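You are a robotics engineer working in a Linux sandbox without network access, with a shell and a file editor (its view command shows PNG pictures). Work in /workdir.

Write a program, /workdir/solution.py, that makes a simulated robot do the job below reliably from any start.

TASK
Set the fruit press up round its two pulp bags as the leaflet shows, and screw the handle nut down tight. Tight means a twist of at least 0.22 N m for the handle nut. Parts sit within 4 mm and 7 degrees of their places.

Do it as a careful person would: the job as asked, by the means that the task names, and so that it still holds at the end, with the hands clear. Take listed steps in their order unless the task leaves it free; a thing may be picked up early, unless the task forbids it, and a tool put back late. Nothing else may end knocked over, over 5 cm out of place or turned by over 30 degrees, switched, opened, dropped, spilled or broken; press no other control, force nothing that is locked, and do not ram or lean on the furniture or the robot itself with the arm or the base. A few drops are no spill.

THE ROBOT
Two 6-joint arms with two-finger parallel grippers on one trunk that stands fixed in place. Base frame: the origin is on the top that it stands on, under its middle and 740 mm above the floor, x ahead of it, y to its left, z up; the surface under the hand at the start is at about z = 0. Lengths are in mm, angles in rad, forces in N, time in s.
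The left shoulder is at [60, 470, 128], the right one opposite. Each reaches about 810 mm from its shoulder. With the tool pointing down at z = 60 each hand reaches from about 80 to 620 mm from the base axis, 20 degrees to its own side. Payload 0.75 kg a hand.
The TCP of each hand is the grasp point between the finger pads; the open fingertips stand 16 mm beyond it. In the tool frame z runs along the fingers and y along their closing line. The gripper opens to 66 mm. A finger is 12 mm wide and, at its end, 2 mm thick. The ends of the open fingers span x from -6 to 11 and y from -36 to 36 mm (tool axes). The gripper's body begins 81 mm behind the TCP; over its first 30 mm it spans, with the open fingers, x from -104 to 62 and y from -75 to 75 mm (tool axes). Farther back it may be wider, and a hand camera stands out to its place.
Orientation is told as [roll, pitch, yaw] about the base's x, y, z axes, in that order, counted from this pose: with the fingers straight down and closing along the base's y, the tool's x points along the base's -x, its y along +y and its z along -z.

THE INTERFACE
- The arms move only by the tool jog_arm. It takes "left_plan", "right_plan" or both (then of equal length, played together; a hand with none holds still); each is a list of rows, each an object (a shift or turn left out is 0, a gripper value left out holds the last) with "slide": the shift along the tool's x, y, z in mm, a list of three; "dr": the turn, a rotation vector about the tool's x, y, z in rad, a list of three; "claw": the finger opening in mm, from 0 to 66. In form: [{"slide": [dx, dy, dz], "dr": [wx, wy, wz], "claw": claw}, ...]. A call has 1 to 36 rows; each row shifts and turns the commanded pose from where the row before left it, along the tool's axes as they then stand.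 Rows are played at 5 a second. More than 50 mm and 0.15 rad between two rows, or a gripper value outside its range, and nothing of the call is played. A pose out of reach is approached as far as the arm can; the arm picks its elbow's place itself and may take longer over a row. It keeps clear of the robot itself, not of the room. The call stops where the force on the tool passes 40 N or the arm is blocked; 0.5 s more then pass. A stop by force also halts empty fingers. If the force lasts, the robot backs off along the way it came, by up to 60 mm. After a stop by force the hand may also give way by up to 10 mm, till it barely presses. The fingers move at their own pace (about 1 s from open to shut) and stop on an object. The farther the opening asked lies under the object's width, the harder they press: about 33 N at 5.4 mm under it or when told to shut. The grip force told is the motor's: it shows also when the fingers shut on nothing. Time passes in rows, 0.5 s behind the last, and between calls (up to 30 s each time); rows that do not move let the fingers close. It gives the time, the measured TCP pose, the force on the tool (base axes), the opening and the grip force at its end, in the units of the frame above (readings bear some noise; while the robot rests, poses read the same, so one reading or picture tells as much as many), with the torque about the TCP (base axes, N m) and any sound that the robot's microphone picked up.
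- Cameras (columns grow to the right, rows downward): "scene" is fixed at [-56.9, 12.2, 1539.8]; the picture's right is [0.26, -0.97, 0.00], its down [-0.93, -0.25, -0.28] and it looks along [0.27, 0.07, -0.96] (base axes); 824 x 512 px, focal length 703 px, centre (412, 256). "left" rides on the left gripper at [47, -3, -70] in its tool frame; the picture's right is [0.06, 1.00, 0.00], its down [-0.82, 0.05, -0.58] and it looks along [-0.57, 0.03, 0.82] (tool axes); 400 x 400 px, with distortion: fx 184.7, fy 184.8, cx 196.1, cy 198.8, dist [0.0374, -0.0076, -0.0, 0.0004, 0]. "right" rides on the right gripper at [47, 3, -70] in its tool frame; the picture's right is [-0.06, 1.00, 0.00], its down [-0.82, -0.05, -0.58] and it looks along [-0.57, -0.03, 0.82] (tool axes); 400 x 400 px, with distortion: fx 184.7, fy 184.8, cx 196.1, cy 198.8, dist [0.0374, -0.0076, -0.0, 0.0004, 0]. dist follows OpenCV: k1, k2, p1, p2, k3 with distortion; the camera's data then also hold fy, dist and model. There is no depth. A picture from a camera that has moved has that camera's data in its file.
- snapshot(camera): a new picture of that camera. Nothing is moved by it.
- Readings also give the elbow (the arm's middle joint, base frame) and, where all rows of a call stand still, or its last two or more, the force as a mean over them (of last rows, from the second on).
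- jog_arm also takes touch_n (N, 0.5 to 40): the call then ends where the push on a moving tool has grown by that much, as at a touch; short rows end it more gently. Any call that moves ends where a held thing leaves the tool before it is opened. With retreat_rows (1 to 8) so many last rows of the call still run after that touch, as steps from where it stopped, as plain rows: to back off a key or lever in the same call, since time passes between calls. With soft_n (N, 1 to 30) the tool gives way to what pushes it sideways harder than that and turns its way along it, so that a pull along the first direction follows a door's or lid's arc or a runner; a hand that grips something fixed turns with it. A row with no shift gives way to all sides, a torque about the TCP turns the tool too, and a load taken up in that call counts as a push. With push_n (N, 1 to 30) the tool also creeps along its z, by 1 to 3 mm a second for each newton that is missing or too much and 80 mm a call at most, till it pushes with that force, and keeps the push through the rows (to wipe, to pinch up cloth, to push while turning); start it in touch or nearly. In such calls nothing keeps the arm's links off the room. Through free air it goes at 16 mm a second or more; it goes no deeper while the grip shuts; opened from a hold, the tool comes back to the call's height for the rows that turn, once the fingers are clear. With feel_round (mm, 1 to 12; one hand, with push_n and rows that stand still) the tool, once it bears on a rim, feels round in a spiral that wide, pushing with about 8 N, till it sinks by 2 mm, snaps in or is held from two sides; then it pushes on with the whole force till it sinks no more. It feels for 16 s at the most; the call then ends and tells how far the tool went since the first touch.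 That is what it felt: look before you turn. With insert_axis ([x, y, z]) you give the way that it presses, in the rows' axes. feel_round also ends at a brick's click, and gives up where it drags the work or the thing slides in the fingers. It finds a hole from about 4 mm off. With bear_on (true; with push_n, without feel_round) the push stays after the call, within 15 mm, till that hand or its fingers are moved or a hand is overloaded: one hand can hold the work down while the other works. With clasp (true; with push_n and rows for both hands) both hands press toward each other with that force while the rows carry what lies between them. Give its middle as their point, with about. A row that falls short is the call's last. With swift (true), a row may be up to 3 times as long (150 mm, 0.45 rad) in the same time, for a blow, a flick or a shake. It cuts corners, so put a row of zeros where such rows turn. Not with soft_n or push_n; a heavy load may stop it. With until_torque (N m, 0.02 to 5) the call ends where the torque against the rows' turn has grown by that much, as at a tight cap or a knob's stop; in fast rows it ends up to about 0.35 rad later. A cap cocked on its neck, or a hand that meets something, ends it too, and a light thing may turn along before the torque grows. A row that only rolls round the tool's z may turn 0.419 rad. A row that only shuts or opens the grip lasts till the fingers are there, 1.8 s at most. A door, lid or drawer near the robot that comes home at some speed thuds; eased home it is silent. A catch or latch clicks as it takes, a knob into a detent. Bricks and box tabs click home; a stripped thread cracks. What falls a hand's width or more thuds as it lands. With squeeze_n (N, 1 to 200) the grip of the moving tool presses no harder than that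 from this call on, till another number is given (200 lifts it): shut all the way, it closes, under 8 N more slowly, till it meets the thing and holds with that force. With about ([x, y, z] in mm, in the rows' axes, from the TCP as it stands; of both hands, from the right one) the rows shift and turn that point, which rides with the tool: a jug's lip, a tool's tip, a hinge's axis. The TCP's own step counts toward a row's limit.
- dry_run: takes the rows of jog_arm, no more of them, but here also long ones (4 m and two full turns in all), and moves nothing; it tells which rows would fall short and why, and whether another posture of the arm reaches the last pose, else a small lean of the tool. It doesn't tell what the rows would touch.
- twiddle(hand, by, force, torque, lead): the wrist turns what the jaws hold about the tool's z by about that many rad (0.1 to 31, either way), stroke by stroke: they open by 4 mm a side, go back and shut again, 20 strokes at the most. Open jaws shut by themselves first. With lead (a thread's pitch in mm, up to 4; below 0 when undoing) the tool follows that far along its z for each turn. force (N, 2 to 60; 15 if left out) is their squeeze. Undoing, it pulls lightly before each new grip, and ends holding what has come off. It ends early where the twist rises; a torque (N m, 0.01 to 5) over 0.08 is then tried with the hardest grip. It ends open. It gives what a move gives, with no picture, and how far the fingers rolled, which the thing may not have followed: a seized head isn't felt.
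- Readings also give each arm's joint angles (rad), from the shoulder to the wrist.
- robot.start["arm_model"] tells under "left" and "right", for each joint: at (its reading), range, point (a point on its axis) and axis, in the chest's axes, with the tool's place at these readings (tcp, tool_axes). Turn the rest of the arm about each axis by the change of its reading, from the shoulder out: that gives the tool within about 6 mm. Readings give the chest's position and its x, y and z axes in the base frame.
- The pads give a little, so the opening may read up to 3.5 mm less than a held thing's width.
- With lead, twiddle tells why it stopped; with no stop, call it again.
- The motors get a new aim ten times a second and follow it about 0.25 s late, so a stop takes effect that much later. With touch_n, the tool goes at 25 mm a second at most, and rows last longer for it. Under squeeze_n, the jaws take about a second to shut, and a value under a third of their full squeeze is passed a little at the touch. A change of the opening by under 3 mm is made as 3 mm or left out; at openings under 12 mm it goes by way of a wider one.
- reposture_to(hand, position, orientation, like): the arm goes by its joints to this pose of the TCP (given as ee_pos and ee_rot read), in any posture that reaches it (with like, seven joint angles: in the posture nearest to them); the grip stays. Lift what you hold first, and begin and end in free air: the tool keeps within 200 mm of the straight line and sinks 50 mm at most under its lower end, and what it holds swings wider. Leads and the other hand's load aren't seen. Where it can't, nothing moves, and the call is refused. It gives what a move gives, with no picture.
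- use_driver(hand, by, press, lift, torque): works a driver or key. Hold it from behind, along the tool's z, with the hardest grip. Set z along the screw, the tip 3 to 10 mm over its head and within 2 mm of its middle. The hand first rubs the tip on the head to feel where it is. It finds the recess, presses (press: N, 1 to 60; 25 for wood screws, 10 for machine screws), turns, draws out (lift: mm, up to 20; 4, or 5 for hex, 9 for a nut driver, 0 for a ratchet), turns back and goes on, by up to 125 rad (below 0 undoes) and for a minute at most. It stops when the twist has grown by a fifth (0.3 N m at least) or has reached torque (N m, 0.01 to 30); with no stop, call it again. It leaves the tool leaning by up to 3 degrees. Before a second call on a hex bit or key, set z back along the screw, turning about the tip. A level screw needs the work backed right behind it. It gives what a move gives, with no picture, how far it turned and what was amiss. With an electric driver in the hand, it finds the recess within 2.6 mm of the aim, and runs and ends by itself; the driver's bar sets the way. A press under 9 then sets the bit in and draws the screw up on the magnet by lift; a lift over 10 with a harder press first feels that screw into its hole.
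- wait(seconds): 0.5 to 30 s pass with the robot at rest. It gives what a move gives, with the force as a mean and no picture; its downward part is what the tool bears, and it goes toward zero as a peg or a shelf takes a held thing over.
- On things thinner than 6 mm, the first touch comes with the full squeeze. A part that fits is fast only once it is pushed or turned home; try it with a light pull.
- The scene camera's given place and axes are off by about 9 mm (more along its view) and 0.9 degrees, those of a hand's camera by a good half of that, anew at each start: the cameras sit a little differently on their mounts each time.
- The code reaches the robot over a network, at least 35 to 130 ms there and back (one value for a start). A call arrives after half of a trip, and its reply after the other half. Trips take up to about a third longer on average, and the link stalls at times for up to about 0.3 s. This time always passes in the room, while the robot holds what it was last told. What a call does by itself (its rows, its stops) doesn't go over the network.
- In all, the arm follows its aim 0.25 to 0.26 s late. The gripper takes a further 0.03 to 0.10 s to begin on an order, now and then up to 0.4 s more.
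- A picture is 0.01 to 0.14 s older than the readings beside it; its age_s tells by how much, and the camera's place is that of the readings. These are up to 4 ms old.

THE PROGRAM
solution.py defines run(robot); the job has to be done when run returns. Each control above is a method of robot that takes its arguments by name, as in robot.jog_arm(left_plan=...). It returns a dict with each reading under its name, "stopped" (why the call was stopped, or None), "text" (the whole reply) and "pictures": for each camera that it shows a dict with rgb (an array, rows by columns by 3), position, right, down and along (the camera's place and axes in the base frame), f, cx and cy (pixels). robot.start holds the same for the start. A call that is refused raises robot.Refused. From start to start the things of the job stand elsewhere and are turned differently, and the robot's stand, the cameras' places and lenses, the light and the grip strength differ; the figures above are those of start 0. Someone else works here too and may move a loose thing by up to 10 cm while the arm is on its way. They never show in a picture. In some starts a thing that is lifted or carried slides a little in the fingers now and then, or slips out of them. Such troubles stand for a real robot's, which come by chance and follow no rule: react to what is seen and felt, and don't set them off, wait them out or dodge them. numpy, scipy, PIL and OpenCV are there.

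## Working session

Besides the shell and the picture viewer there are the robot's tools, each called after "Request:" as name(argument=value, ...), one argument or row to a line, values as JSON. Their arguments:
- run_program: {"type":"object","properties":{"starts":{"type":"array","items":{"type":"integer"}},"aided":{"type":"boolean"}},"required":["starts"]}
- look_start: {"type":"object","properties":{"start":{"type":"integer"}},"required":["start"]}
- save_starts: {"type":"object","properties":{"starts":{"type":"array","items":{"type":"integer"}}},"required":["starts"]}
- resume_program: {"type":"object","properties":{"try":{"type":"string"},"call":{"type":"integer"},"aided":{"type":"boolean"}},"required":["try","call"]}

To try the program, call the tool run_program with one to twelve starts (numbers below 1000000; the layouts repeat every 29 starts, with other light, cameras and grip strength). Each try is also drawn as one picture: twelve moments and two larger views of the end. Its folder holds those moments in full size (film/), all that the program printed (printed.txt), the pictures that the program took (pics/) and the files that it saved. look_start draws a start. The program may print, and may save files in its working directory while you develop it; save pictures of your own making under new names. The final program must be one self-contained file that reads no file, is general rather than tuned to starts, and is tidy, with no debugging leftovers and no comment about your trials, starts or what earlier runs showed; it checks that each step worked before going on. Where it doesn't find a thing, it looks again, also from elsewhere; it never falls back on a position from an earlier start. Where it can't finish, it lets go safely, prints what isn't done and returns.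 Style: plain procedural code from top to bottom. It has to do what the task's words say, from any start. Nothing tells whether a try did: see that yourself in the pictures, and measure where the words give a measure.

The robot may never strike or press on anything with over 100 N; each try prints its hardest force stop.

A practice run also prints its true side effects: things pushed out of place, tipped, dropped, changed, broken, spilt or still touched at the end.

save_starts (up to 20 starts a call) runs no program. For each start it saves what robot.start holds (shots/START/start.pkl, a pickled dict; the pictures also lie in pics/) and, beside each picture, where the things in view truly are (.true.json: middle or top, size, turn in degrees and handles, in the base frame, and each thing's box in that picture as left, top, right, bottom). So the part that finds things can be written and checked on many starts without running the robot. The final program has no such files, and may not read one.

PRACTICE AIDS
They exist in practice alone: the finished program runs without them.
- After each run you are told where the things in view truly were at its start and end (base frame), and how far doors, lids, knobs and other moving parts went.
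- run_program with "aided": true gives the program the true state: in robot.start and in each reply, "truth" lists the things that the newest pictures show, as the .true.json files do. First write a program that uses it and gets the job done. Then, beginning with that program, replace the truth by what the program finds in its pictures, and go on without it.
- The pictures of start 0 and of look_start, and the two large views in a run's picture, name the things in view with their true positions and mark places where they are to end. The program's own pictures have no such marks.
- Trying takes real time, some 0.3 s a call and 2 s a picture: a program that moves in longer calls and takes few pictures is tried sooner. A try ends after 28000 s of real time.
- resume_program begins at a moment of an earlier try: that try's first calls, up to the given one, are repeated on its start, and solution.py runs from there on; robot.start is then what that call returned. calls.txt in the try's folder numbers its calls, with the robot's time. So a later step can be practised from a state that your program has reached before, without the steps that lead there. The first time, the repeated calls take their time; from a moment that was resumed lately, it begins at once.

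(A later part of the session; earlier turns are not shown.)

```bash
cd /workdir && ls -la . src dev tmp runs | head -120 && cat src/10_geometry.py src/20_arms.py
```

```text
.:
total 44
drwxr-xr-x  9 agent agent 4096 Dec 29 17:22 .
drwxr-xr-x 22 root  root  4096 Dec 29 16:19 ..
drwxr-xr-x  3 agent agent 4096 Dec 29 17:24 dev
drwxr-xr-x  2 agent agent 4096 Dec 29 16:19 pics
drwxr-xr-x 16 agent agent 4096 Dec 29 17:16 runs
drwxr-xr-x 31 agent agent 4096 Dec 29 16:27 shots
-rw-r--r--  1 agent agent 1353 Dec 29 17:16 solution.py
drwxr-xr-x  2 agent agent 4096 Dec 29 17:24 src
drwxr-xr-x  3 agent agent 4096 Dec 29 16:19 start0
drwxr-xr-x  2 agent agent 4096 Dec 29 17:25 tmp

dev:
total 56
drwxr-xr-x 3 agent agent  4096 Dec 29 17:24 .
drwxr-xr-x 9 agent agent  4096 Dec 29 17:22 ..
-rw-r--r-- 1 agent agent   277 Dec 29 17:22 P.py
drwxr-xr-x 2 agent agent  4096 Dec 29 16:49 __pycache__
-rw-r--r-- 1 agent agent   341 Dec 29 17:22 build.py
-rw-r--r-- 1 agent agent 10174 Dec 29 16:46 fit.py
-rw-r--r-- 1 agent agent  2285 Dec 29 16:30 kin.py
-rw-r--r-- 1 agent agent  2367 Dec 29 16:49 mv.py
-rw-r--r-- 1 agent agent   877 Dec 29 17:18 plot.py
-rw-r--r-- 1 agent agent   723 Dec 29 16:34 sheet.py
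-rw-r--r-- 1 agent agent  1544 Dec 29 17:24 surv.py
-rw-r--r-- 1 agent agent   255 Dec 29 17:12 truth.py

runs:
total 64
drwxr-xr-x 16 agent agent 4096 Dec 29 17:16 .
drwxr-xr-x  9 agent agent 4096 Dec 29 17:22 ..
drwxr-xr-x  3 agent agent 4096 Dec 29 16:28 003_start10
drwxr-xr-x  4 agent agent 4096 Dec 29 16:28 004_start10
drwxr-xr-x  4 agent agent 4096 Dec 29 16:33 005_start13
drwxr-xr-x  4 agent agent 4096 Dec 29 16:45 006_start13
drwxr-xr-x  4 agent agent 4096 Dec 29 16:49 007_start13
drwxr-xr-x  4 agent agent 4096 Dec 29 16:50 008_start13
drwxr-xr-x  4 agent agent 4096 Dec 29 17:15 009_start17
drwxr-xr-x  4 agent agent 4096 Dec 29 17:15 009_start2
drwxr-xr-x  4 agent agent 4096 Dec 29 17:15 009_start21
drwxr-xr-x  4 agent agent 4096 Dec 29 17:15 009_start5
drwxr-xr-x  4 agent agent 4096 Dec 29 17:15 009_start7
drwxr-xr-x  4 agent agent 4096 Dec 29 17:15 009_start9
drwxr-xr-x  4 agent agent 4096 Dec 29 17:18 010_start2
drwxr-xr-x  4 agent agent 4096 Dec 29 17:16 010_start9

src:
total 48
drwxr-xr-x 2 agent agent  4096 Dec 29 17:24 .
drwxr-xr-x 9 agent agent  4096 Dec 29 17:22 ..
-rw-r--r-- 1 agent agent  2307 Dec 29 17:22 10_geometry.py
-rw-r--r-- 1 agent agent  4346 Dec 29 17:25 20_arms.py
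-rw-r--r-- 1 agent agent  7961 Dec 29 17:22 30_parts.py
-rw-r--r-- 1 agent agent 14033 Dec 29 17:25 40_vision.py
-rw-r--r-- 1 agent agent  4025 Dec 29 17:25 50_search.py

tmp:
total 148528
drwxr-xr-x 2 agent agent     4096 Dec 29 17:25 .
drwxr-xr-x 9 agent agent     4096 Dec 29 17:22 ..
-rw-r--r-- 1 agent agent  1875330 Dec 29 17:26 a.png
-rw-r--r-- 1 agent agent  3406402 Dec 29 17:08 b.png
-rw-r--r-- 1 agent agent     9962 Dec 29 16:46 base0.pkl
-rw-r--r-- 1 agent agent    10555 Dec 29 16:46 base1.pkl
-rw-r--r-- 1 agent agent   173316 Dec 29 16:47 base2.pkl
-rw-r--r-- 1 agent agent 19752514 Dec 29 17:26 cal17.pkl
-rw-r--r-- 1 agent agent 19752517 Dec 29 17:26 cal2.pkl
-rw-r--r-- 1 agent agent 19752515 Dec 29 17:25 cal21.pkl
-rw-r--r-- 1 agent agent 19752515 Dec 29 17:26 cal5.pkl
-rw-r--r-- 1 agent agent 19752515 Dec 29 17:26 cal7.pkl
-rw-r--r-- 1 agent agent 19752514 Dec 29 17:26 cal9.pkl
-rw-r--r-- 1 agent agent     1156 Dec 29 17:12 cover.py
-rw-r--r-- 1 agent agent  7047804 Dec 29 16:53 floorV.pkl
-rw-r--r-- 1 agent agent  4337728 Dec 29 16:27 m0.png
-rw-r--r-- 1 agent agent  4399943 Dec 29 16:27 m1.png
-rw-r--r-- 1 agent agent  4320864 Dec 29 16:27 m2.png
-rw-r--r-- 1 agent agent  4405356 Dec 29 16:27 m3.png
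-rw-r--r-- 1 agent agent  3454230 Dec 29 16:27 m4.png
-rw-r--r-- 1 agent agent    32670 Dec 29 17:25 prog.py
-rw-r--r-- 1 agent agent      604 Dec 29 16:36 t1.py
-rw-r--r-- 1 agent agent     1192 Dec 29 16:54 t10.py
-rw-r--r-- 1 agent agent     3666 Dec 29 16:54 t11.py
-rw-r--r-- 1 agent agent     1062 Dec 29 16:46 t2.py
-rw-r--r-- 1 agent agent     1223 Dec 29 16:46 t3.py
-rw-r--r-- 1 agent agent      791 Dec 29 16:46 t4.py
-rw-r--r-- 1 agent agent     2560 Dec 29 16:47 t5.py
-rw-r--r-- 1 agent agent      555 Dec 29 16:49 t6.py
-rw-r--r-- 1 agent agent     4138 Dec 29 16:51 t7.py
-rw-r--r-- 1 agent agent     1884 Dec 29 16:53 t8.py
-rw-r--r-- 1 agent agent     1381 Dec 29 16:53 t9.py
-rw-r--r-- 1 agent agent     1216 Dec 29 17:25 u1.py
"""Builds the fruit press round its two pulp bags and screws the handle nut down.

The hand cameras find the parts and calibrate both arms on them. Each part is then looked at,
picked up, measured in the fingers, lowered to its place and looked at again.
Lengths are in mm and angles in rad; a pose is a 4 x 4 matrix in the base frame.
"""
from types import SimpleNamespace as Record

import cv2
import numpy as np
from numpy.linalg import inv, norm
from scipy.linalg import block_diag
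from scipy.spatial import cKDTree
from scipy.spatial.transform import Rotation

DEG = np.pi / 180
X, Y, Z = 0, 1, 2


# ---------------------------------------------------------------- poses

def turn(axis, angle):
    """Rotation about a coordinate axis; an array of angles gives an array of poses."""
    angle = np.asarray(angle, float)
    pose = np.tile(np.eye(4), angle.shape + (1, 1))
    i, j = (axis + 1) % 3, (axis + 2) % 3
    pose[..., i, i] = pose[..., j, j] = np.cos(angle)
    pose[..., j, i] = np.sin(angle)
    pose[..., i, j] = -np.sin(angle)
    return pose


def shift(x=0.0, y=0.0, z=0.0):
    offset = np.stack(np.broadcast_arrays(x, y, z), -1)
    pose = np.tile(np.eye(4), offset.shape[:-1] + (1, 1))
    pose[..., :3, 3] = offset
    return pose


def apply(pose, points):
    return points @ pose[..., :3, :3].swapaxes(-1, -2) + pose[..., None, :3, 3]


def step_pose(step):
    """Pose from a shift and a rotation vector."""
    pose = shift(*step[:3])
    pose[:3, :3] = cv2.Rodrigues(np.array(step[3:], float))[0]
    return pose


def pose_step(pose):
    return np.r_[pose[:3, 3], Rotation.from_matrix(pose[:3, :3]).as_rotvec()]


def twists(pose):
    """Turns a small step in the pose's own axes into a twist about the base's origin."""
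    rotation = pose[:3, :3]
    matrix = block_diag(rotation, rotation)
    matrix[:3, 3:] = np.cross(pose[:3, 3], rotation.T).T
    return matrix


def heading(pose):
    return np.arctan2(pose[Y, X], pose[X, X])


def wrap(angle):
    return (angle + np.pi) % (2 * np.pi) - np.pi


def unit(vectors):
    return vectors / (norm(vectors, axis=-1, keepdims=True) + 1e-12)


def spread(x, y, z, roll, pitch, yaw):
    """Uncertainty of a pose in its own axes, from mm and degrees."""
    return np.diag([x, y, z, roll * DEG, pitch * DEG, yaw * DEG])


# ---------------------------------------------------------------- the arms' geometry

UPPER_ARM, FOREARM, WRIST_TO_TCP = (59.55, 300.0), 300.0, 199.8
JOINT_LOW = np.array([-2.6, -1.6, 0.6, -2.95, 0.27, -2.95])
JOINT_HIGH = np.array([2.6, 1.15, 2.9, 2.95, 2.1, 2.95])
FINGERS_DOWN = turn(Y, np.pi)
FLANGE = turn(Y, np.pi / 2)
WIDE_OPEN = 66.0


def links(arm, joints):
    """Poses of the upper arm, the forearm, the wrist and the tool."""
    q = np.moveaxis(joints, -1, 0)
    upper = shift(*arm.shoulder) @ turn(Z, arm.sense * q[0]) @ turn(Y, q[1])
    fore = upper @ shift(UPPER_ARM[0], 0, UPPER_ARM[1]) @ turn(Y, q[2] - np.pi / 2)
    wrist = fore @ shift(FOREARM) @ turn(X, arm.sense * q[3]) @ turn(Y, q[4])
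    tool = wrist @ shift(WRIST_TO_TCP) @ turn(X, arm.sense * q[5]) @ FLANGE
    return upper, fore, wrist, tool


def solve_joints(arm, tool):
    """Joint angles with the elbow up and the wrist bent forward; nan when out of reach."""
    wrist = tool[..., :3, 3] - WRIST_TO_TCP * tool[..., :3, Z] - arm.shoulder
    upper, crank = np.hypot(*UPPER_ARM), np.arctan2(*UPPER_ARM)
    cosine = ((wrist ** 2).sum(-1) - upper ** 2 - FOREARM ** 2) / (2 * upper * FOREARM)
    bend = np.arccos(np.where(abs(cosine) <= 1, cosine, np.nan))
    waist = np.arctan2(wrist[..., Y], wrist[..., X])
    shoulder = (np.arctan2(norm(wrist[..., :2], axis=-1), wrist[..., Z]) - crank
                - np.arctan2(FOREARM * np.sin(bend), upper + FOREARM * np.cos(bend)))
    rest = turn(Y, np.pi / 2 - shoulder - bend - crank) @ turn(Z, -waist) @ tool @ FLANGE.T
    return np.stack([arm.sense * waist, shoulder, bend + crank,
                     arm.sense * np.arctan2(rest[..., Y, X], -rest[..., Z, X]),
                     np.arccos(np.clip(rest[..., X, X], -1, 1)),
                     arm.sense * np.arctan2(rest[..., X, Y], rest[..., X, Z])], -1)


def joint_twists(arm, joints):
    upper, fore, wrist, _ = links(arm, joints)
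    axes = np.array([[0, 0, arm.sense], upper[:3, Y], fore[:3, Y], arm.sense * fore[:3, X],
                     wrist[:3, Y], arm.sense * wrist[:3, X]])
    points = np.array([link[:3, 3] for link in (upper, upper, fore, wrist, wrist, wrist)])
    return np.c_[np.cross(points, axes), axes].T


def tool_pose(arm, joints):
    """Where the tool truly is when the motors read these angles."""
    return links(arm, joints + arm.offsets)[3]


def reach(arm, tool):
    """Motor angles that truly put the tool at this pose; nan where the joints can't."""
    joints = solve_joints(arm, tool) - arm.offsets
    within = ((joints >= JOINT_LOW) & (joints <= JOINT_HIGH)).all(-1, keepdims=True)
    return np.where(within, joints, np.nan)


def leaning(azimuth, tilt, roll=0.0):
    """A tool that points along the azimuth, tilted from straight down; camera below at roll 0."""
    return turn(Z, azimuth) @ turn(Y, -np.asarray(tilt)) @ FINGERS_DOWN @ turn(Z, roll)


def finger_section(z):
    """A finger's extent at this z of the tool: from and to along x, and outward from its pad."""
    return [np.interp(z, [-62, -42, -25, -4, 16], values) for values in (
        [-31, -23, -15.5, -8, -1], [31, 23, 17.3, 13.1, 9.1], [4, 4, 2, 0, 0],
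        [27, 27, 19, 10, 1.5])]


def corners(xs, ys, zs):
    return np.array([(x, y, z) for x in xs for y in ys for z in zs], float)


HAND_BOXES = [((-32, 32), (-75, 75), (-112, -81)), ((-30, 30), (-35, 35), (-175, -112)),
              ((44, 62), (-12, 12), (-86, -62)), ((-110, -60), (-21, 21), (-135, -95)),
              ((-60, -30), (-15, 15), (-140, -110))]


def arm_pieces(arm, joints, opening):
    """The arm as convex pieces, each given by its corners in the base frame."""
    upper, fore, _, tool = links(arm, joints + arm.offsets)
    pieces = [corners(*box) for box in HAND_BOXES]
    for side in (1, -1):
        for span in ((16, -4), (-4, -25), (-25, -42), (-42, -66)):
            pieces.append(np.vstack([
                corners((low, high), side * (opening / 2 + np.array([inner, outer])), [z])
                for z, (low, high, inner, outer) in zip(span, map(finger_section, span))]))
    return [apply(tool, piece) for piece in pieces] + [
        apply(fore, corners((-30, 330), (-36, 36), (-28, 28))),
        apply(upper, corners((-30, 70), (-45, 45), (0, 330))),
        apply(shift(*arm.shoulder), corners((-100, 100), (-100, 100), (-128, 20)))]
```

```bash
cd /workdir && cat src/30_parts.py
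```

```text
# ---------------------------------------------------------------- the shapes of the things

def outline(points, z):
    return np.c_[np.array(points, float), np.full(len(points), float(z))]


def circle(radius, z, count=24, centre=(0, 0), start=0.0):
    angles = start + np.arange(count) * 2 * np.pi / count
    return outline(radius * np.c_[np.cos(angles), np.sin(angles)] + centre, z)


def oblong(half_x, half_y, z, centre=(0, 0)):
    return outline(np.array([[1, 1], [-1, 1], [-1, -1], [1, -1]]) * (half_x, half_y) + centre, z)


def arc(radius, half_angle, count):
    angles = np.linspace(-half_angle, half_angle, count)
    return radius * np.c_[np.cos(angles), np.sin(angles)]


def loft(rings, hollow=False):
    """Vertices and triangles of the solid through these rings; a hollow one closes on itself."""
    count, levels = len(rings[0]), len(rings)
    here, ahead = np.arange(count), np.roll(np.arange(count), -1)
    faces = []
    for level in range(levels if hollow else levels - 1):
        low, high = level * count, (level + 1) % levels * count
        faces += [np.c_[low + here, low + ahead, high + ahead],
                  np.c_[low + here, high + ahead, high + here]]
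    if not hollow:
        hub, top = np.full(count, levels * count), (levels - 1) * count
        faces += [np.c_[hub, ahead, here], np.c_[hub + 1, top + here, top + ahead]]
        rings = list(rings) + [rings[0].mean(0), rings[-1].mean(0)]
    return np.vstack(rings), np.vstack(faces)


def lathe(profile, count=24, centre=(0, 0), hollow=False, start=0.0):
    return loft([circle(radius, z, count, centre, start) for radius, z in profile], hollow)


def box(half_x, half_y, low, high, centre=(0, 0)):
    return loft([oblong(half_x, half_y, z, centre) for z in (low, high)])


def moved(pose, solid):
    return apply(pose, solid[0]), solid[1]


def rod(start, end, radius):
    """A round bar between two points of the x-z plane."""
    run = np.subtract(end, start)
    return moved(shift(start[0], 0, start[1]) @ turn(Y, np.arctan2(*run)),
                 lathe([(radius, 0), (radius, norm(run))], 10))


def skin_points(triangles, spacing):
    """Points all over the triangles, about so far apart."""
    points = []
    for triangle in triangles:
        sides = norm(np.roll(triangle, 1, 0) - np.roll(triangle, 2, 0), axis=1)
        apex, first, second = np.roll(triangle, -sides.argmin(), 0)
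        across = np.linspace(first, second, int(2 * sides.min() / spacing) + 2)
        along = np.linspace(0, 1, int(2 * sides.max() / spacing) + 2)[:, None, None]
        points.append((apex + along * (across - apex)).reshape(-1, 3))
    points = np.vstack(points)
    cells = np.round(points / spacing).astype(int) @ [1 << 24, 1 << 12, 1]
    return points[np.unique(cells, return_index=True)[1]]


def make_shape(colour, solids, marks=(), crease=0.85, spacing=2.5):
    """Faces, edges and skin of a thing; marks are outlines drawn on faces that look up."""
    triangles, edges = [], []
    for vertices, faces in solids:
        corner = vertices[faces]
        normals = unit(np.cross(corner[:, 1] - corner[:, 0], corner[:, 2] - corner[:, 0]))
        ends = np.vstack([faces[:, [0, 1]], faces[:, [1, 2]], faces[:, [2, 0]]])
        order = np.argsort(ends.min(1) * len(vertices) + ends.max(1), kind="stable")
        one, other = normals[order[0::2] % len(faces)], normals[order[1::2] % len(faces)]
        edge = np.concatenate([vertices[ends[order[0::2]]], one[:, None], other[:, None]], 1)
        edges.append(edge[(one * other).sum(1) < 0.9999])
        triangles.append(corner)
    for mark in marks:
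        up = np.tile([0, 0, 1.0], (len(mark), 1))
        edges.append(np.stack([mark, np.roll(mark, -1, 0), up, up], 1))
    triangles, edges = np.vstack(triangles), np.vstack(edges)
    bend = (edges[:, 2] * edges[:, 3]).sum(1)
    skin = skin_points(triangles, spacing)
    low, high = triangles.min((0, 1)), triangles.max((0, 1))
    return Record(colour=colour, triangles=triangles, edges=edges, drawn=bend > 0.9999,
                  sharp=(bend < crease) | (bend > 0.9999), skin=skin, low=low, high=high,
                  middle=(low + high) / 2, radius=norm(skin - (low + high) / 2, axis=1).max())


def base_shape():
    solids = [lathe([(104.7, 39.3), (113, 67.3), (107.9, 67.3), (99.9, 48.6)], 48),
              lathe([(7.1, 56), (7.1, 245), (4.9, 253)], 12), box(9.4, 20.3, 48.6, 56),
              rod((-105, 44.5), (-132, 39), 6.8)]
    for leg in turn(Z, np.arange(3) * 120 * DEG):
        solids += [moved(leg, lathe([(16.3, 0), (16.3, 5.2)], 16, (114, 0))),
                   moved(leg, rod((114.7, 6), (89.4, 42), 9))]
    return make_shape("red", solids, crease=0.75)


def floor_shape():
    octagon = [(apothem / np.cos(np.pi / 8), z)
               for apothem, z in ((59.5, 6), (58, 21.8), (55.35, 21.8), (55.35, 6))]
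    wedge = loft([outline([(63.7, -tip), (74.4, -heel), (74.4, heel), (63.7, tip)], z)
                  for tip, heel, z in ((3.07, 7.35, 6), (1.44, 5.83, 21.75))])
    solids = [lathe([(80, 0), (80, 24), (76, 24), (73.55, 6)], 48),
              lathe(octagon, 8, hollow=True, start=np.pi / 8)]
    solids += [moved(turn(Z, (k + 0.5) * np.pi / 4), wedge) for k in range(8)]
    solids += [box(8.6, 15.2, 6, 16.5, (0, y)) for y in (-38.7, 38.7)]
    return make_shape("grey", solids, [oblong(10.4, 20.6, 6.02)])


def stave_shape():
    return make_shape("wood", [loft([
        outline(np.r_[arc(radius, np.arcsin(21 / radius), 7), [(60, 21), (60, -21)]] - (66.5, 0), z)
        for radius, z in ((73, 0), (73, 94), (69.2, 94.01), (69.2, 112), (66, 120))])])


def bag_shape():
    return make_shape("purple", [loft([
        outline(arc(radius, np.arccos(flat / radius), 15) - (31, 0), z)
        for radius, flat, z in ((49.8, 12, 0), (52.4, 11.1, 7), (51.3, 11.1, 87.8),
                                (47.6, 12.2, 91.7))])], crease=-2)


def hoop_shape():
    ring = lathe([(73, 0), (73, 18), (69.5, 18), (69.5, 0)], 48, hollow=True)
    return make_shape("dark", [ring] + [box(5.5, 11, 0.5, 17, (0, y)) for y in (-83, 83)])


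def board_shape():
    rim = arc(58.5, np.arccos(0.84 / 58.5), 19)
    stations = [0, 6, 12, 18]
    notch = np.c_[np.interp(range(19), stations, [0.84, 9.6, 9.6, 0.84]),
                  np.interp(range(19), stations, [-9.8, -9.8, 9.8, 9.8])]
    slab = loft([np.array([(*inner, 0), (*inner, 15.6), (*outer, 15.6), (*outer, 0)])
                 for inner, outer in zip(notch, rim)])
    pegs = [lathe([(5, 15.6), (5, 35.4), (3, 40)], 12, (24, y)) for y in (-26.2, 26.2)]
    return make_shape("wood", [moved(shift(-29.5), solid) for solid in [slab] + pegs], crease=0.8)


def block_shape():
    return make_shape("wood", [box(41, 12, 0, 34)],
                      [circle(6, 34.01, 16, (x, 0)) for x in (-24, 24)])


def plate_shape():
    return make_shape("green", [box(19.75, 51, 0, 22.5)], [circle(9.1, 22.51, 16)])


def washer_shape():
    return make_shape("brass", [lathe([(20.2, 0), (20.2, 11.5), (8.9, 11.5), (8.9, 0)], hollow=True)])


def nut_shape():
    solids = [lathe([(18, 0), (18, 35.5), (8.5, 35.5), (8.5, 0)], hollow=True)]
    ball = [(9.4 * np.sin(a), 17.5 - 9.4 * np.cos(a)) for a in np.linspace(0.2, np.pi - 0.2, 7)]
    for side in (1, -1):
        solids += [rod((side * 15, 17.5), (side * 57, 17.5), 5), lathe(ball, 12, (side * 57, 0))]
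    return make_shape("red", solids, crease=0.6)


def rack_shape():
    return make_shape("wood", [box(45, 145, 0, 40)], spacing=4)


def leaflet_shape():
    return make_shape("grey", [moved(turn(Y, 32 * DEG), box(1, 210, 0, 297))], spacing=6)


def make_shapes():
    return {"base": base_shape(), "floor": floor_shape(), "bag": bag_shape(),
            "stave": stave_shape(), "hoop": hoop_shape(), "board": board_shape(),
            "block": block_shape(), "plate": plate_shape(), "washer": washer_shape(),
            "nut": nut_shape(), "rack": rack_shape(), "leaflet": leaflet_shape()}
```

```bash
cd /workdir && cat src/40_vision.py src/50_search.py
```

```text
# ---------------------------------------------------------------- pictures

# Hue (degrees), hue tolerance and the least and most saturation, in log(R/G), log(B/G).
TINTS = {"red": (-5, 22, 0.25, 9), "purple": (42, 26, 0.25, 9), "green": (-150, 45, 0.15, 9),
         "wood": (-64, 20, 0.28, 1.25), "brass": (-76, 14, 1.05, 9)}
JOINT_DOUBT = np.array([1.5, 1, 1, 3, 3, 3]) * DEG
MOUNT_DOUBT = spread(0.3, 0.3, 0.3, 0.4, 0.4, 0.4)
ARM_PLAY = spread(1.0, 1.0, 1.0, 0.25, 0.25, 0.25)


def ramp(value, width):
    return np.clip(0.5 + value / width, 0, 1)


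def likeness(colours, rgb, white):
    """How well pixels match each named colour, from 0 to 1; white is the bare table's colour."""
    level = (rgb + 6) / (white + 6)
    red, blue = np.log(level[..., 0] / level[..., 1]), np.log(level[..., 2] / level[..., 1])
    hue, strength = np.arctan2(blue, red), np.hypot(red, blue)
    matches = []
    for colour in colours:
        if colour in TINTS:
            middle, tolerance, least, most = TINTS[colour]
            matches.append(ramp(tolerance - abs(wrap(hue - middle * DEG)) / DEG, 12)
                           * ramp(strength - least, least * 0.7) * ramp(most - strength, 0.4))
        else:
            plain = ramp(0.3 - strength, 0.2)
            matches.append(plain * ramp(0.62 - level[..., 1], 0.25) if colour == "dark" else plain)
    return matches


def camera_pose(picture):
    pose = shift(*picture["position"])
    axes = np.array([picture["right"], picture["down"], picture["along"]]).T
    pose[:3, :3] = Rotation.from_matrix(axes).as_matrix()
    return pose


def project(lens, points):
    """Pixels of points given in the camera's frame."""
    depth = np.maximum(points[..., Z], 1)
    x, y = points[..., X] / depth, points[..., Y] / depth
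    square = np.minimum(x * x + y * y, 3)
    gain = 1 + square * (lens.k1 + square * lens.k2)
    return np.stack([x * gain * lens.fx + lens.cx, y * gain * lens.fy + lens.cy], -1)


def sample(image, pixels):
    pixels = pixels.astype(np.float32)
    return cv2.remap(image, pixels[..., 0], pixels[..., 1], cv2.INTER_LINEAR,
                     borderMode=cv2.BORDER_REPLICATE)


def in_sight(view, points):
    """Pixels of points in the camera's frame, and which are in the picture, clear of the robot."""
    pixels = project(view.lens, points)
    height, width = view.near.shape
    inside = ((pixels[..., 0] > 3) & (pixels[..., 0] < width - 4)
              & (pixels[..., 1] > 3) & (pixels[..., 1] < height - 4) & (points[..., Z] > 8))
    index = np.where(inside[..., None], pixels + 0.5, 0).astype(int)
    return pixels, inside & (points[..., Z] < view.near[index[..., 1], index[..., 0]])


def robot_depth(w, view, size):
    """For each pixel, the depth from which the robot itself is in the way."""
    near = np.full(size, 5000, np.int16)
    pieces = [(piece, arm is view.arm) for arm in w.arms for piece in
              arm_pieces(arm, arm.joints, arm.opening)[len(HAND_BOXES) * (arm is view.arm):]]
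    seen = [(apply(inv(view.pose), piece), own) for piece, own in pieces]
    for points, own in sorted(seen, key=lambda item: -item[0][:, Z].min()):
        chords = np.linspace(points[:, None], points[None], 7).reshape(-1, 3)
        chords = chords[chords[:, Z] > 3]
        if len(chords):
            hull = cv2.convexHull(np.clip(project(view.lens, chords), -2000, 2000).astype(np.int32))
            depth = int(chords[:, Z].min())
            cv2.fillConvexPoly(near, hull, depth)
            cv2.polylines(near, [hull], True, depth, 5 if own else 3)
    return near


def make_view(w, arm, picture):
    joints = solve_joints(arm, camera_pose(picture) @ inv(arm.told_mount))
    view = Record(arm=arm, lens=arm.lens, joints=joints, pose=tool_pose(arm, joints) @ arm.mount,
                  rgb=cv2.GaussianBlur(np.asarray(picture["rgb"], np.uint8), (0, 0), 0.6))
    view.near = robot_depth(w, view, view.rgb.shape[:2])
    view.white = table_colour(w, view)
    return view


def table_colour(w, view):
    """The colour of the bare table in this picture."""
    spots = np.stack(np.meshgrid(np.arange(20, 760, 10.0), np.arange(-520, 520, 10.0), 0.0), -1)
    pixels, clear = in_sight(view, apply(inv(view.pose), spots.reshape(-1, 3)))
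    rgb = view.rgb[tuple(pixels[clear].astype(int).T[::-1])].astype(np.float32)
    rgb = rgb[likeness(["grey"], rgb, view.arm.white)[0] > 0.5]
    return np.median(rgb, 0) if len(rgb) > 100 else view.arm.white


def mount_from_fingers(arm, rgb, opening):
    """Where the camera truly sits on the hand, from the outline of the fingers in its picture."""
    sides = [((9.07, 1.44, 15.77), (17.26, 19.04, -25), 1, np.linspace(0.06, 0.8, 14)),
             ((-0.96, 0.04, 15.77), (-15.49, 4.02, -25), -1, np.linspace(0.06, 0.8, 14)),
             ((9.07, 0.04, 15.77), (-0.96, 0.04, 15.77), -1, np.linspace(0.25, 0.75, 4))]
    points, runs = [], []
    for finger in (1, -1):
        for start, end, sense, shares in sides:
            start, end = (np.array([start, end]) + (0, opening / 2, 0)) * (1, finger, 1)
            points += [start + share * (end - start) for share in shares]
            runs += [sense * finger * unit(end - start)] * len(shares)
    points, ahead = (apply(inv(arm.told_mount), np.add(points, k * np.array(runs))) for k in (0, 1))
    across = unit(project(arm.lens, ahead) - project(arm.lens, points))[:, ::-1] * (-1, 1)
    bright = cv2.GaussianBlur(np.asarray(rgb, np.float32).max(2), (0, 0), 0.8)
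    offset = np.zeros(3)
    for pitch, count, gap, ceiling in ((1.2, 13, 2, 110), (0.4, 4, 1, 255), (0.1, 4, 1, 255)):
        trials = offset + pitch * corners(*[range(-count, count + 1)] * 3)
        pixels = project(arm.lens, points - trials[:, None])
        image = np.minimum(bright, ceiling)
        contrast = sample(image, pixels - gap * across) - sample(image, pixels + gap * across)
        offset = trials[contrast.mean(1).argmax()]
    return arm.told_mount @ shift(*offset)


# ---------------------------------------------------------------- fitting shapes to pictures

def covered(points, triangles):
    """Which points lie behind one of the triangles, all in the camera's frame."""
    a, b, c = triangles.astype(np.float32).swapaxes(0, 1)
    normal = np.cross(b - a, c - a)
    height = (normal * a).sum(1)
    a, b, c, normal, height = (part[height < 0] for part in (a, b, c, normal, height))
    points = (points - 0.8 * unit(points)).astype(np.float32)
    hit = points @ normal.T < height
    for u, v in ((a, b), (b, c), (c, a)):
        hit &= points @ np.cross(u, v).T <= 0
    return hit.any(1)


def hidden(view, points, scene):
    """Which points, in the camera's frame, lie behind a thing of the scene."""
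    behind = np.zeros(len(points), bool)
    rays, to_camera = unit(points), inv(view.pose)
    for thing in scene:
        seen = to_camera @ thing.pose
        middle = apply(seen, thing.shape.middle)[0]
        close = ~behind & (middle @ middle - (rays @ middle) ** 2 < thing.shape.radius ** 2)
        if close.any():
            behind[close] = covered(points[close], apply(seen, thing.shape.triangles))
    return behind


def edge_points(view, thing, scene):
    """Points on the thing's edges that the view should show, in the thing's own frame."""
    seen = inv(view.pose) @ thing.pose
    start, end, one, other = thing.shape.edges.swapaxes(0, 1)
    toward = inv(seen)[:3, 3] - start
    front, also = (toward * one).sum(1) > 0, (toward * other).sum(1) > 0
    chosen = np.flatnonzero((front != also) | (thing.shape.sharp & front & also))
    a, b = (project(view.lens, apply(seen, ends[chosen])) for ends in (start, end))
    lengths = np.minimum(norm(a - b, axis=1), 400) / 3
    marks = np.arange(0.5, lengths.sum())
    slot = np.searchsorted(np.cumsum(lengths), marks)
    edge = chosen[slot]
    run = (end - start)[edge]
    points = end[edge] - run * ((np.cumsum(lengths)[slot] - marks) / lengths[slot])[:, None]
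    outward = (np.cross(run, toward[edge]) * (one + other)[edge]).sum(1)
    run = unit(run) * np.where(outward < 0, 1, -1)[:, None]
    clear = in_sight(view, apply(seen, points))[1]
    clear[clear] = ~hidden(view, apply(seen, points[clear]), scene)
    points, run, edge = points[clear], run[clear], edge[clear]
    rays = unit(apply(seen, points))
    beside = 2000 * (rays + 0.012 * unit(np.cross(rays, run @ seen[:3, :3].T)))
    alike = [item for item in scene if item.shape.colour == thing.shape.colour]
    stark = (front != also)[edge] & ~hidden(view, beside, alike) & (thing.shape.colour != "grey")
    return Record(view=view, thing=thing, points=points, runs=run, stark=stark,
                  drawn=thing.shape.drawn[edge])


def find_edges(pair, span):
    """Looks for edges up to span pixels to either side of where the pair's points should be."""
    view, seen = pair.view, inv(pair.view.pose) @ pair.thing.pose
    points = apply(seen, pair.points)
    pixels = project(view.lens, points)
    along = unit(project(view.lens, apply(seen, pair.points + 0.05 * pair.runs)) - pixels)
    across = along[:, ::-1] * (-1, 1)
    pitch = 1.0 if span > 4 else 0.5
    offsets = np.arange(-span - 3, span + 3.01, pitch)
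    line = pixels[:, None] + offsets[:, None] * across[:, None]
    profile = sum(sample(view.rgb, line + k * along[:, None]) / np.float32(3) for k in (-1.2, 0, 1.2))
    match = likeness([pair.thing.shape.colour], profile, view.white)[0]
    far, close = int(2 / pitch), int(1 / pitch)
    slope = norm(profile[:, 2:] - profile[:, :-2], axis=2) / (3.46 * pitch)
    index = np.arange(far + close, len(offsets) - far - close)
    before, peak, after = slope[:, index - 2], slope[:, index - 1], slope[:, index]
    inner, outer = match[:, index - far], match[:, index + far]
    fitting = np.where(pair.stark[:, None], inner * (1 - 0.8 * outer), 0.6 * inner * (1 + outer) / 2)
    fitting = np.where(pair.drawn[:, None], 0.6 * np.maximum(inner, outer), fitting)
    worth = (peak > before) * (peak >= after) * ramp(peak - 5, 7) * (0.04 + 0.96 * fitting)
    place = offsets[index] + pitch * (before - after) / np.minimum(
        2 * (before + after) - 4 * peak, -1e-6)
    best = np.argsort(-worth, 1)[:, :5]
    pair.offsets, pair.worth = (np.take_along_axis(part, best, 1) for part in (place, worth))
    gradient = np.stack([((project(view.lens, points + 0.01 * axis) - pixels) * across).sum(1)
                         for axis in np.eye(3)], 1) @ view.pose[:3, :3].T * 100
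    pair.rates = np.c_[gradient, np.cross(apply(view.pose, points), gradient)]
    pair.noise = np.hypot(0.45, 0.3 * norm(gradient, axis=1))


def calibration_twists(view):
    """How one standard error of each joint offset and of the mount would move the camera."""
    arm = view.arm
    return np.c_[joint_twists(arm, view.joints + arm.offsets) * JOINT_DOUBT,
                 twists(view.pose @ inv(arm.mount)) @ MOUNT_DOUBT]


def adjust(views, things, scene, spans, carrier=None, free_views=True, calibrate=False):
    """Moves views and things, each within its doubt, till their edges lie on the pictures' edges.

    A held thing moves with the carrier's view. Each thing is told its support: the share of its
    edge points that found an edge. Returns the unknowns, in standard errors, by their owners.
    """
    causes = {id(view): {id(view): twists(view.pose @ inv(view.arm.mount)) @ ARM_PLAY}
              if free_views else {} for view in views}
    if calibrate:
        for view in views:
            causes[id(view)][view.arm.name] = calibration_twists(view)
    for thing in things:
        causes[id(thing)] = {id(thing): twists(thing.pose) @ thing.doubt}
        if thing.held:
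            causes[id(thing)].update(causes[id(carrier)])
    widths = {key: block.shape[1] for cause in causes.values() for key, block in cause.items()}
    slots = {key: slice(end - widths[key], end)
             for key, end in zip(widths, np.cumsum(list(widths.values())))}
    size = sum(widths.values())
    basis = {owner: np.zeros((6, size)) for owner in causes}
    for owner, cause in causes.items():
        for key, block in cause.items():
            basis[owner][:, slots[key]] = block
    origins = [(item, item.pose) for item in views + things]
    pairs = [edge_points(view, thing, scene) for view in views for thing in things]
    pairs = [pair for pair in pairs if len(pair.points) >= 6]
    unknowns, information = np.zeros(size), np.eye(size)
    for span in spans:
        for pair in pairs:
            find_edges(pair, span)
        before = unknowns
        for blur in np.geomspace(span / 2, max(span / 5, 0.5), 4):
            information, pull = np.eye(size), -unknowns
            for pair in pairs:
                lever = basis[id(pair.thing)] - basis[id(pair.view)]
                used = np.flatnonzero(lever.any(0))
                miss = pair.offsets - (pair.rates @ (lever @ (unknowns - before)))[:, None]
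                votes = pair.worth * np.exp(-0.5 * (miss / np.maximum(blur, pair.noise)[:, None]) ** 2)
                total = votes.sum(1)
                weight = min(1, 80 / len(total)) / (total + 0.3) / np.maximum(blur, pair.noise) ** 2
                stiffness = pair.rates.T @ (pair.rates * (weight * total)[:, None])
                information[np.ix_(used, used)] += lever[:, used].T @ stiffness @ lever[:, used]
                pull += lever.T @ (pair.rates.T @ (weight * (votes * miss).sum(1)))
                pair.support = np.minimum(votes.max(1) / 0.5, 1)
            unknowns = unknowns + np.linalg.solve(information, pull)
        for item, origin in origins:
            item.pose = origin @ step_pose(np.linalg.solve(twists(origin), basis[id(item)] @ unknowns))
    for item, _ in origins:
        support = np.concatenate([[0]] + [pair.support for pair in pairs
                                          if item is pair.thing or item is pair.view])
        item.support, item.points_seen = support.mean(), len(support) - 1
    return Record(unknowns=unknowns, slots=slots, covariance=inv(information), pairs=pairs)


# ---------------------------------------------------------------- searching the table

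CELL = 4.0
LEVELS = np.array([5, 13, 21, 31, 44, 60, 82, 108.0])
CHANNELS = ["red", "purple", "green", "wood", "brass", "dark", "grey"]
WHOLE_TABLE = ((30, 830), (-720, 740))


def colour_volume(views, area):
    """For each cell above the table and each colour, the share of the views that see it there."""
    xs, ys = (np.arange(*side, CELL) for side in area)
    cells = np.stack(np.meshgrid(xs, ys, LEVELS, indexing="ij"), -1).astype(np.float32)
    cells = cells.reshape(len(xs), -1, 3)
    votes = np.zeros((len(CHANNELS),) + cells.shape[:2], np.float32)
    total = np.zeros(cells.shape[:2], np.float32)
    for view in views:
        image = view.rgb.astype(np.float32)
        maps = likeness(CHANNELS, image, view.white)
        contrast = cv2.morphologyEx(image[..., 1], cv2.MORPH_GRADIENT, np.ones((5, 5)))
        maps[-1] = maps[-1] * ramp(contrast / view.white[1] - 0.2, 0.25)
        points = apply(inv(view.pose).astype(np.float32), cells)
        pixels, clear = in_sight(view, points)
        weight = clear * np.clip((800 - norm(points, axis=-1)) / 400, 0, 1)
        total += weight
        for channel, colour_map in zip(votes, maps):
            channel += weight * sample(colour_map.astype(np.float32), pixels)
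    shares = (votes / (total + 0.15)).reshape(len(CHANNELS), len(xs), len(ys), -1)
    return Record(xs=xs, ys=ys, shares=dict(zip(CHANNELS, shares)))


def template(shape, pose):
    """What the colour volume should hold round a thing: weights, level by level, summing to 0."""
    half = int((shape.radius + norm(shape.middle[:2])) / CELL) + 6
    cells = np.stack(np.meshgrid(*[np.arange(-half, half + 1) * CELL] * 2, indexing="ij"), -1)
    skin = apply(pose, shape.skin)
    size = int(half * CELL + 260) // 2
    share = np.zeros((len(LEVELS),) + cells.shape[:2], np.float32)
    for slant in arc(0.8, np.pi * 5 / 6, 6):
        shadow = np.zeros((2 * size, 2 * size), np.float32)
        spots = np.round((skin[:, :2] - skin[:, 2:] * slant) / 2).astype(int) + size
        shadow[spots[:, Y], spots[:, X]] = 1
        shadow = cv2.morphologyEx(shadow, cv2.MORPH_CLOSE, np.ones((3, 3)))
        share += [sample(shadow, (cells - z * slant) / 2 + size) / 6 for z in LEVELS]
    core = share ** 4
    around = cv2.dilate((core.max(0) > 0.5).astype(np.uint8), np.ones((9, 9)))
    halo = (1 - share) ** 4 * around * (LEVELS < skin[:, Z].max() + 30)[:, None, None]
    return core / core.sum() - halo / halo.sum()


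def candidates(volume, shape, poses, count):
    """The places where the volume looks most like the thing in one of these poses, best first."""
    shares = np.ascontiguousarray(np.moveaxis(volume.shares[shape.colour], -1, 0))
    scores = np.array([sum(cv2.filter2D(level, -1, weights, borderType=cv2.BORDER_CONSTANT)
                           for level, weights in zip(shares, template(shape, pose)) if weights.any())
                       for pose in poses])
    best = scores.max(0)
    peaks = np.argwhere((best == cv2.dilate(best, np.ones((9, 9)))) & (best > 0.1))
    peaks = peaks[np.argsort(-best[tuple(peaks.T)])[:count]]
    return [(best[i, j], shift(volume.xs[i], volume.ys[j]) @ poses[scores[:, i, j].argmax()])
            for i, j in peaks]


def make_thing(w, kind, pose, doubt):
    return Record(kind=kind, shape=w.shapes[kind], pose=pose, doubt=doubt, held=False,
                  placed=False, support=0.0, points_seen=0)


def recalibrate(w, views, things, spans):
    """Fits the arms' joint offsets and camera mounts so that all views agree on the things."""
    fit = adjust(views, things, things, spans, calibrate=True)
    for arm in w.arms:
        error = fit.unknowns[fit.slots[arm.name]]
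        arm.offsets = arm.offsets + JOINT_DOUBT * error[:6]
        arm.mount = step_pose(MOUNT_DOUBT @ error[6:]) @ arm.mount
    for view in views:
        view.fitted, view.pose = view.pose, tool_pose(view.arm, view.joints) @ view.arm.mount
    return fit
```

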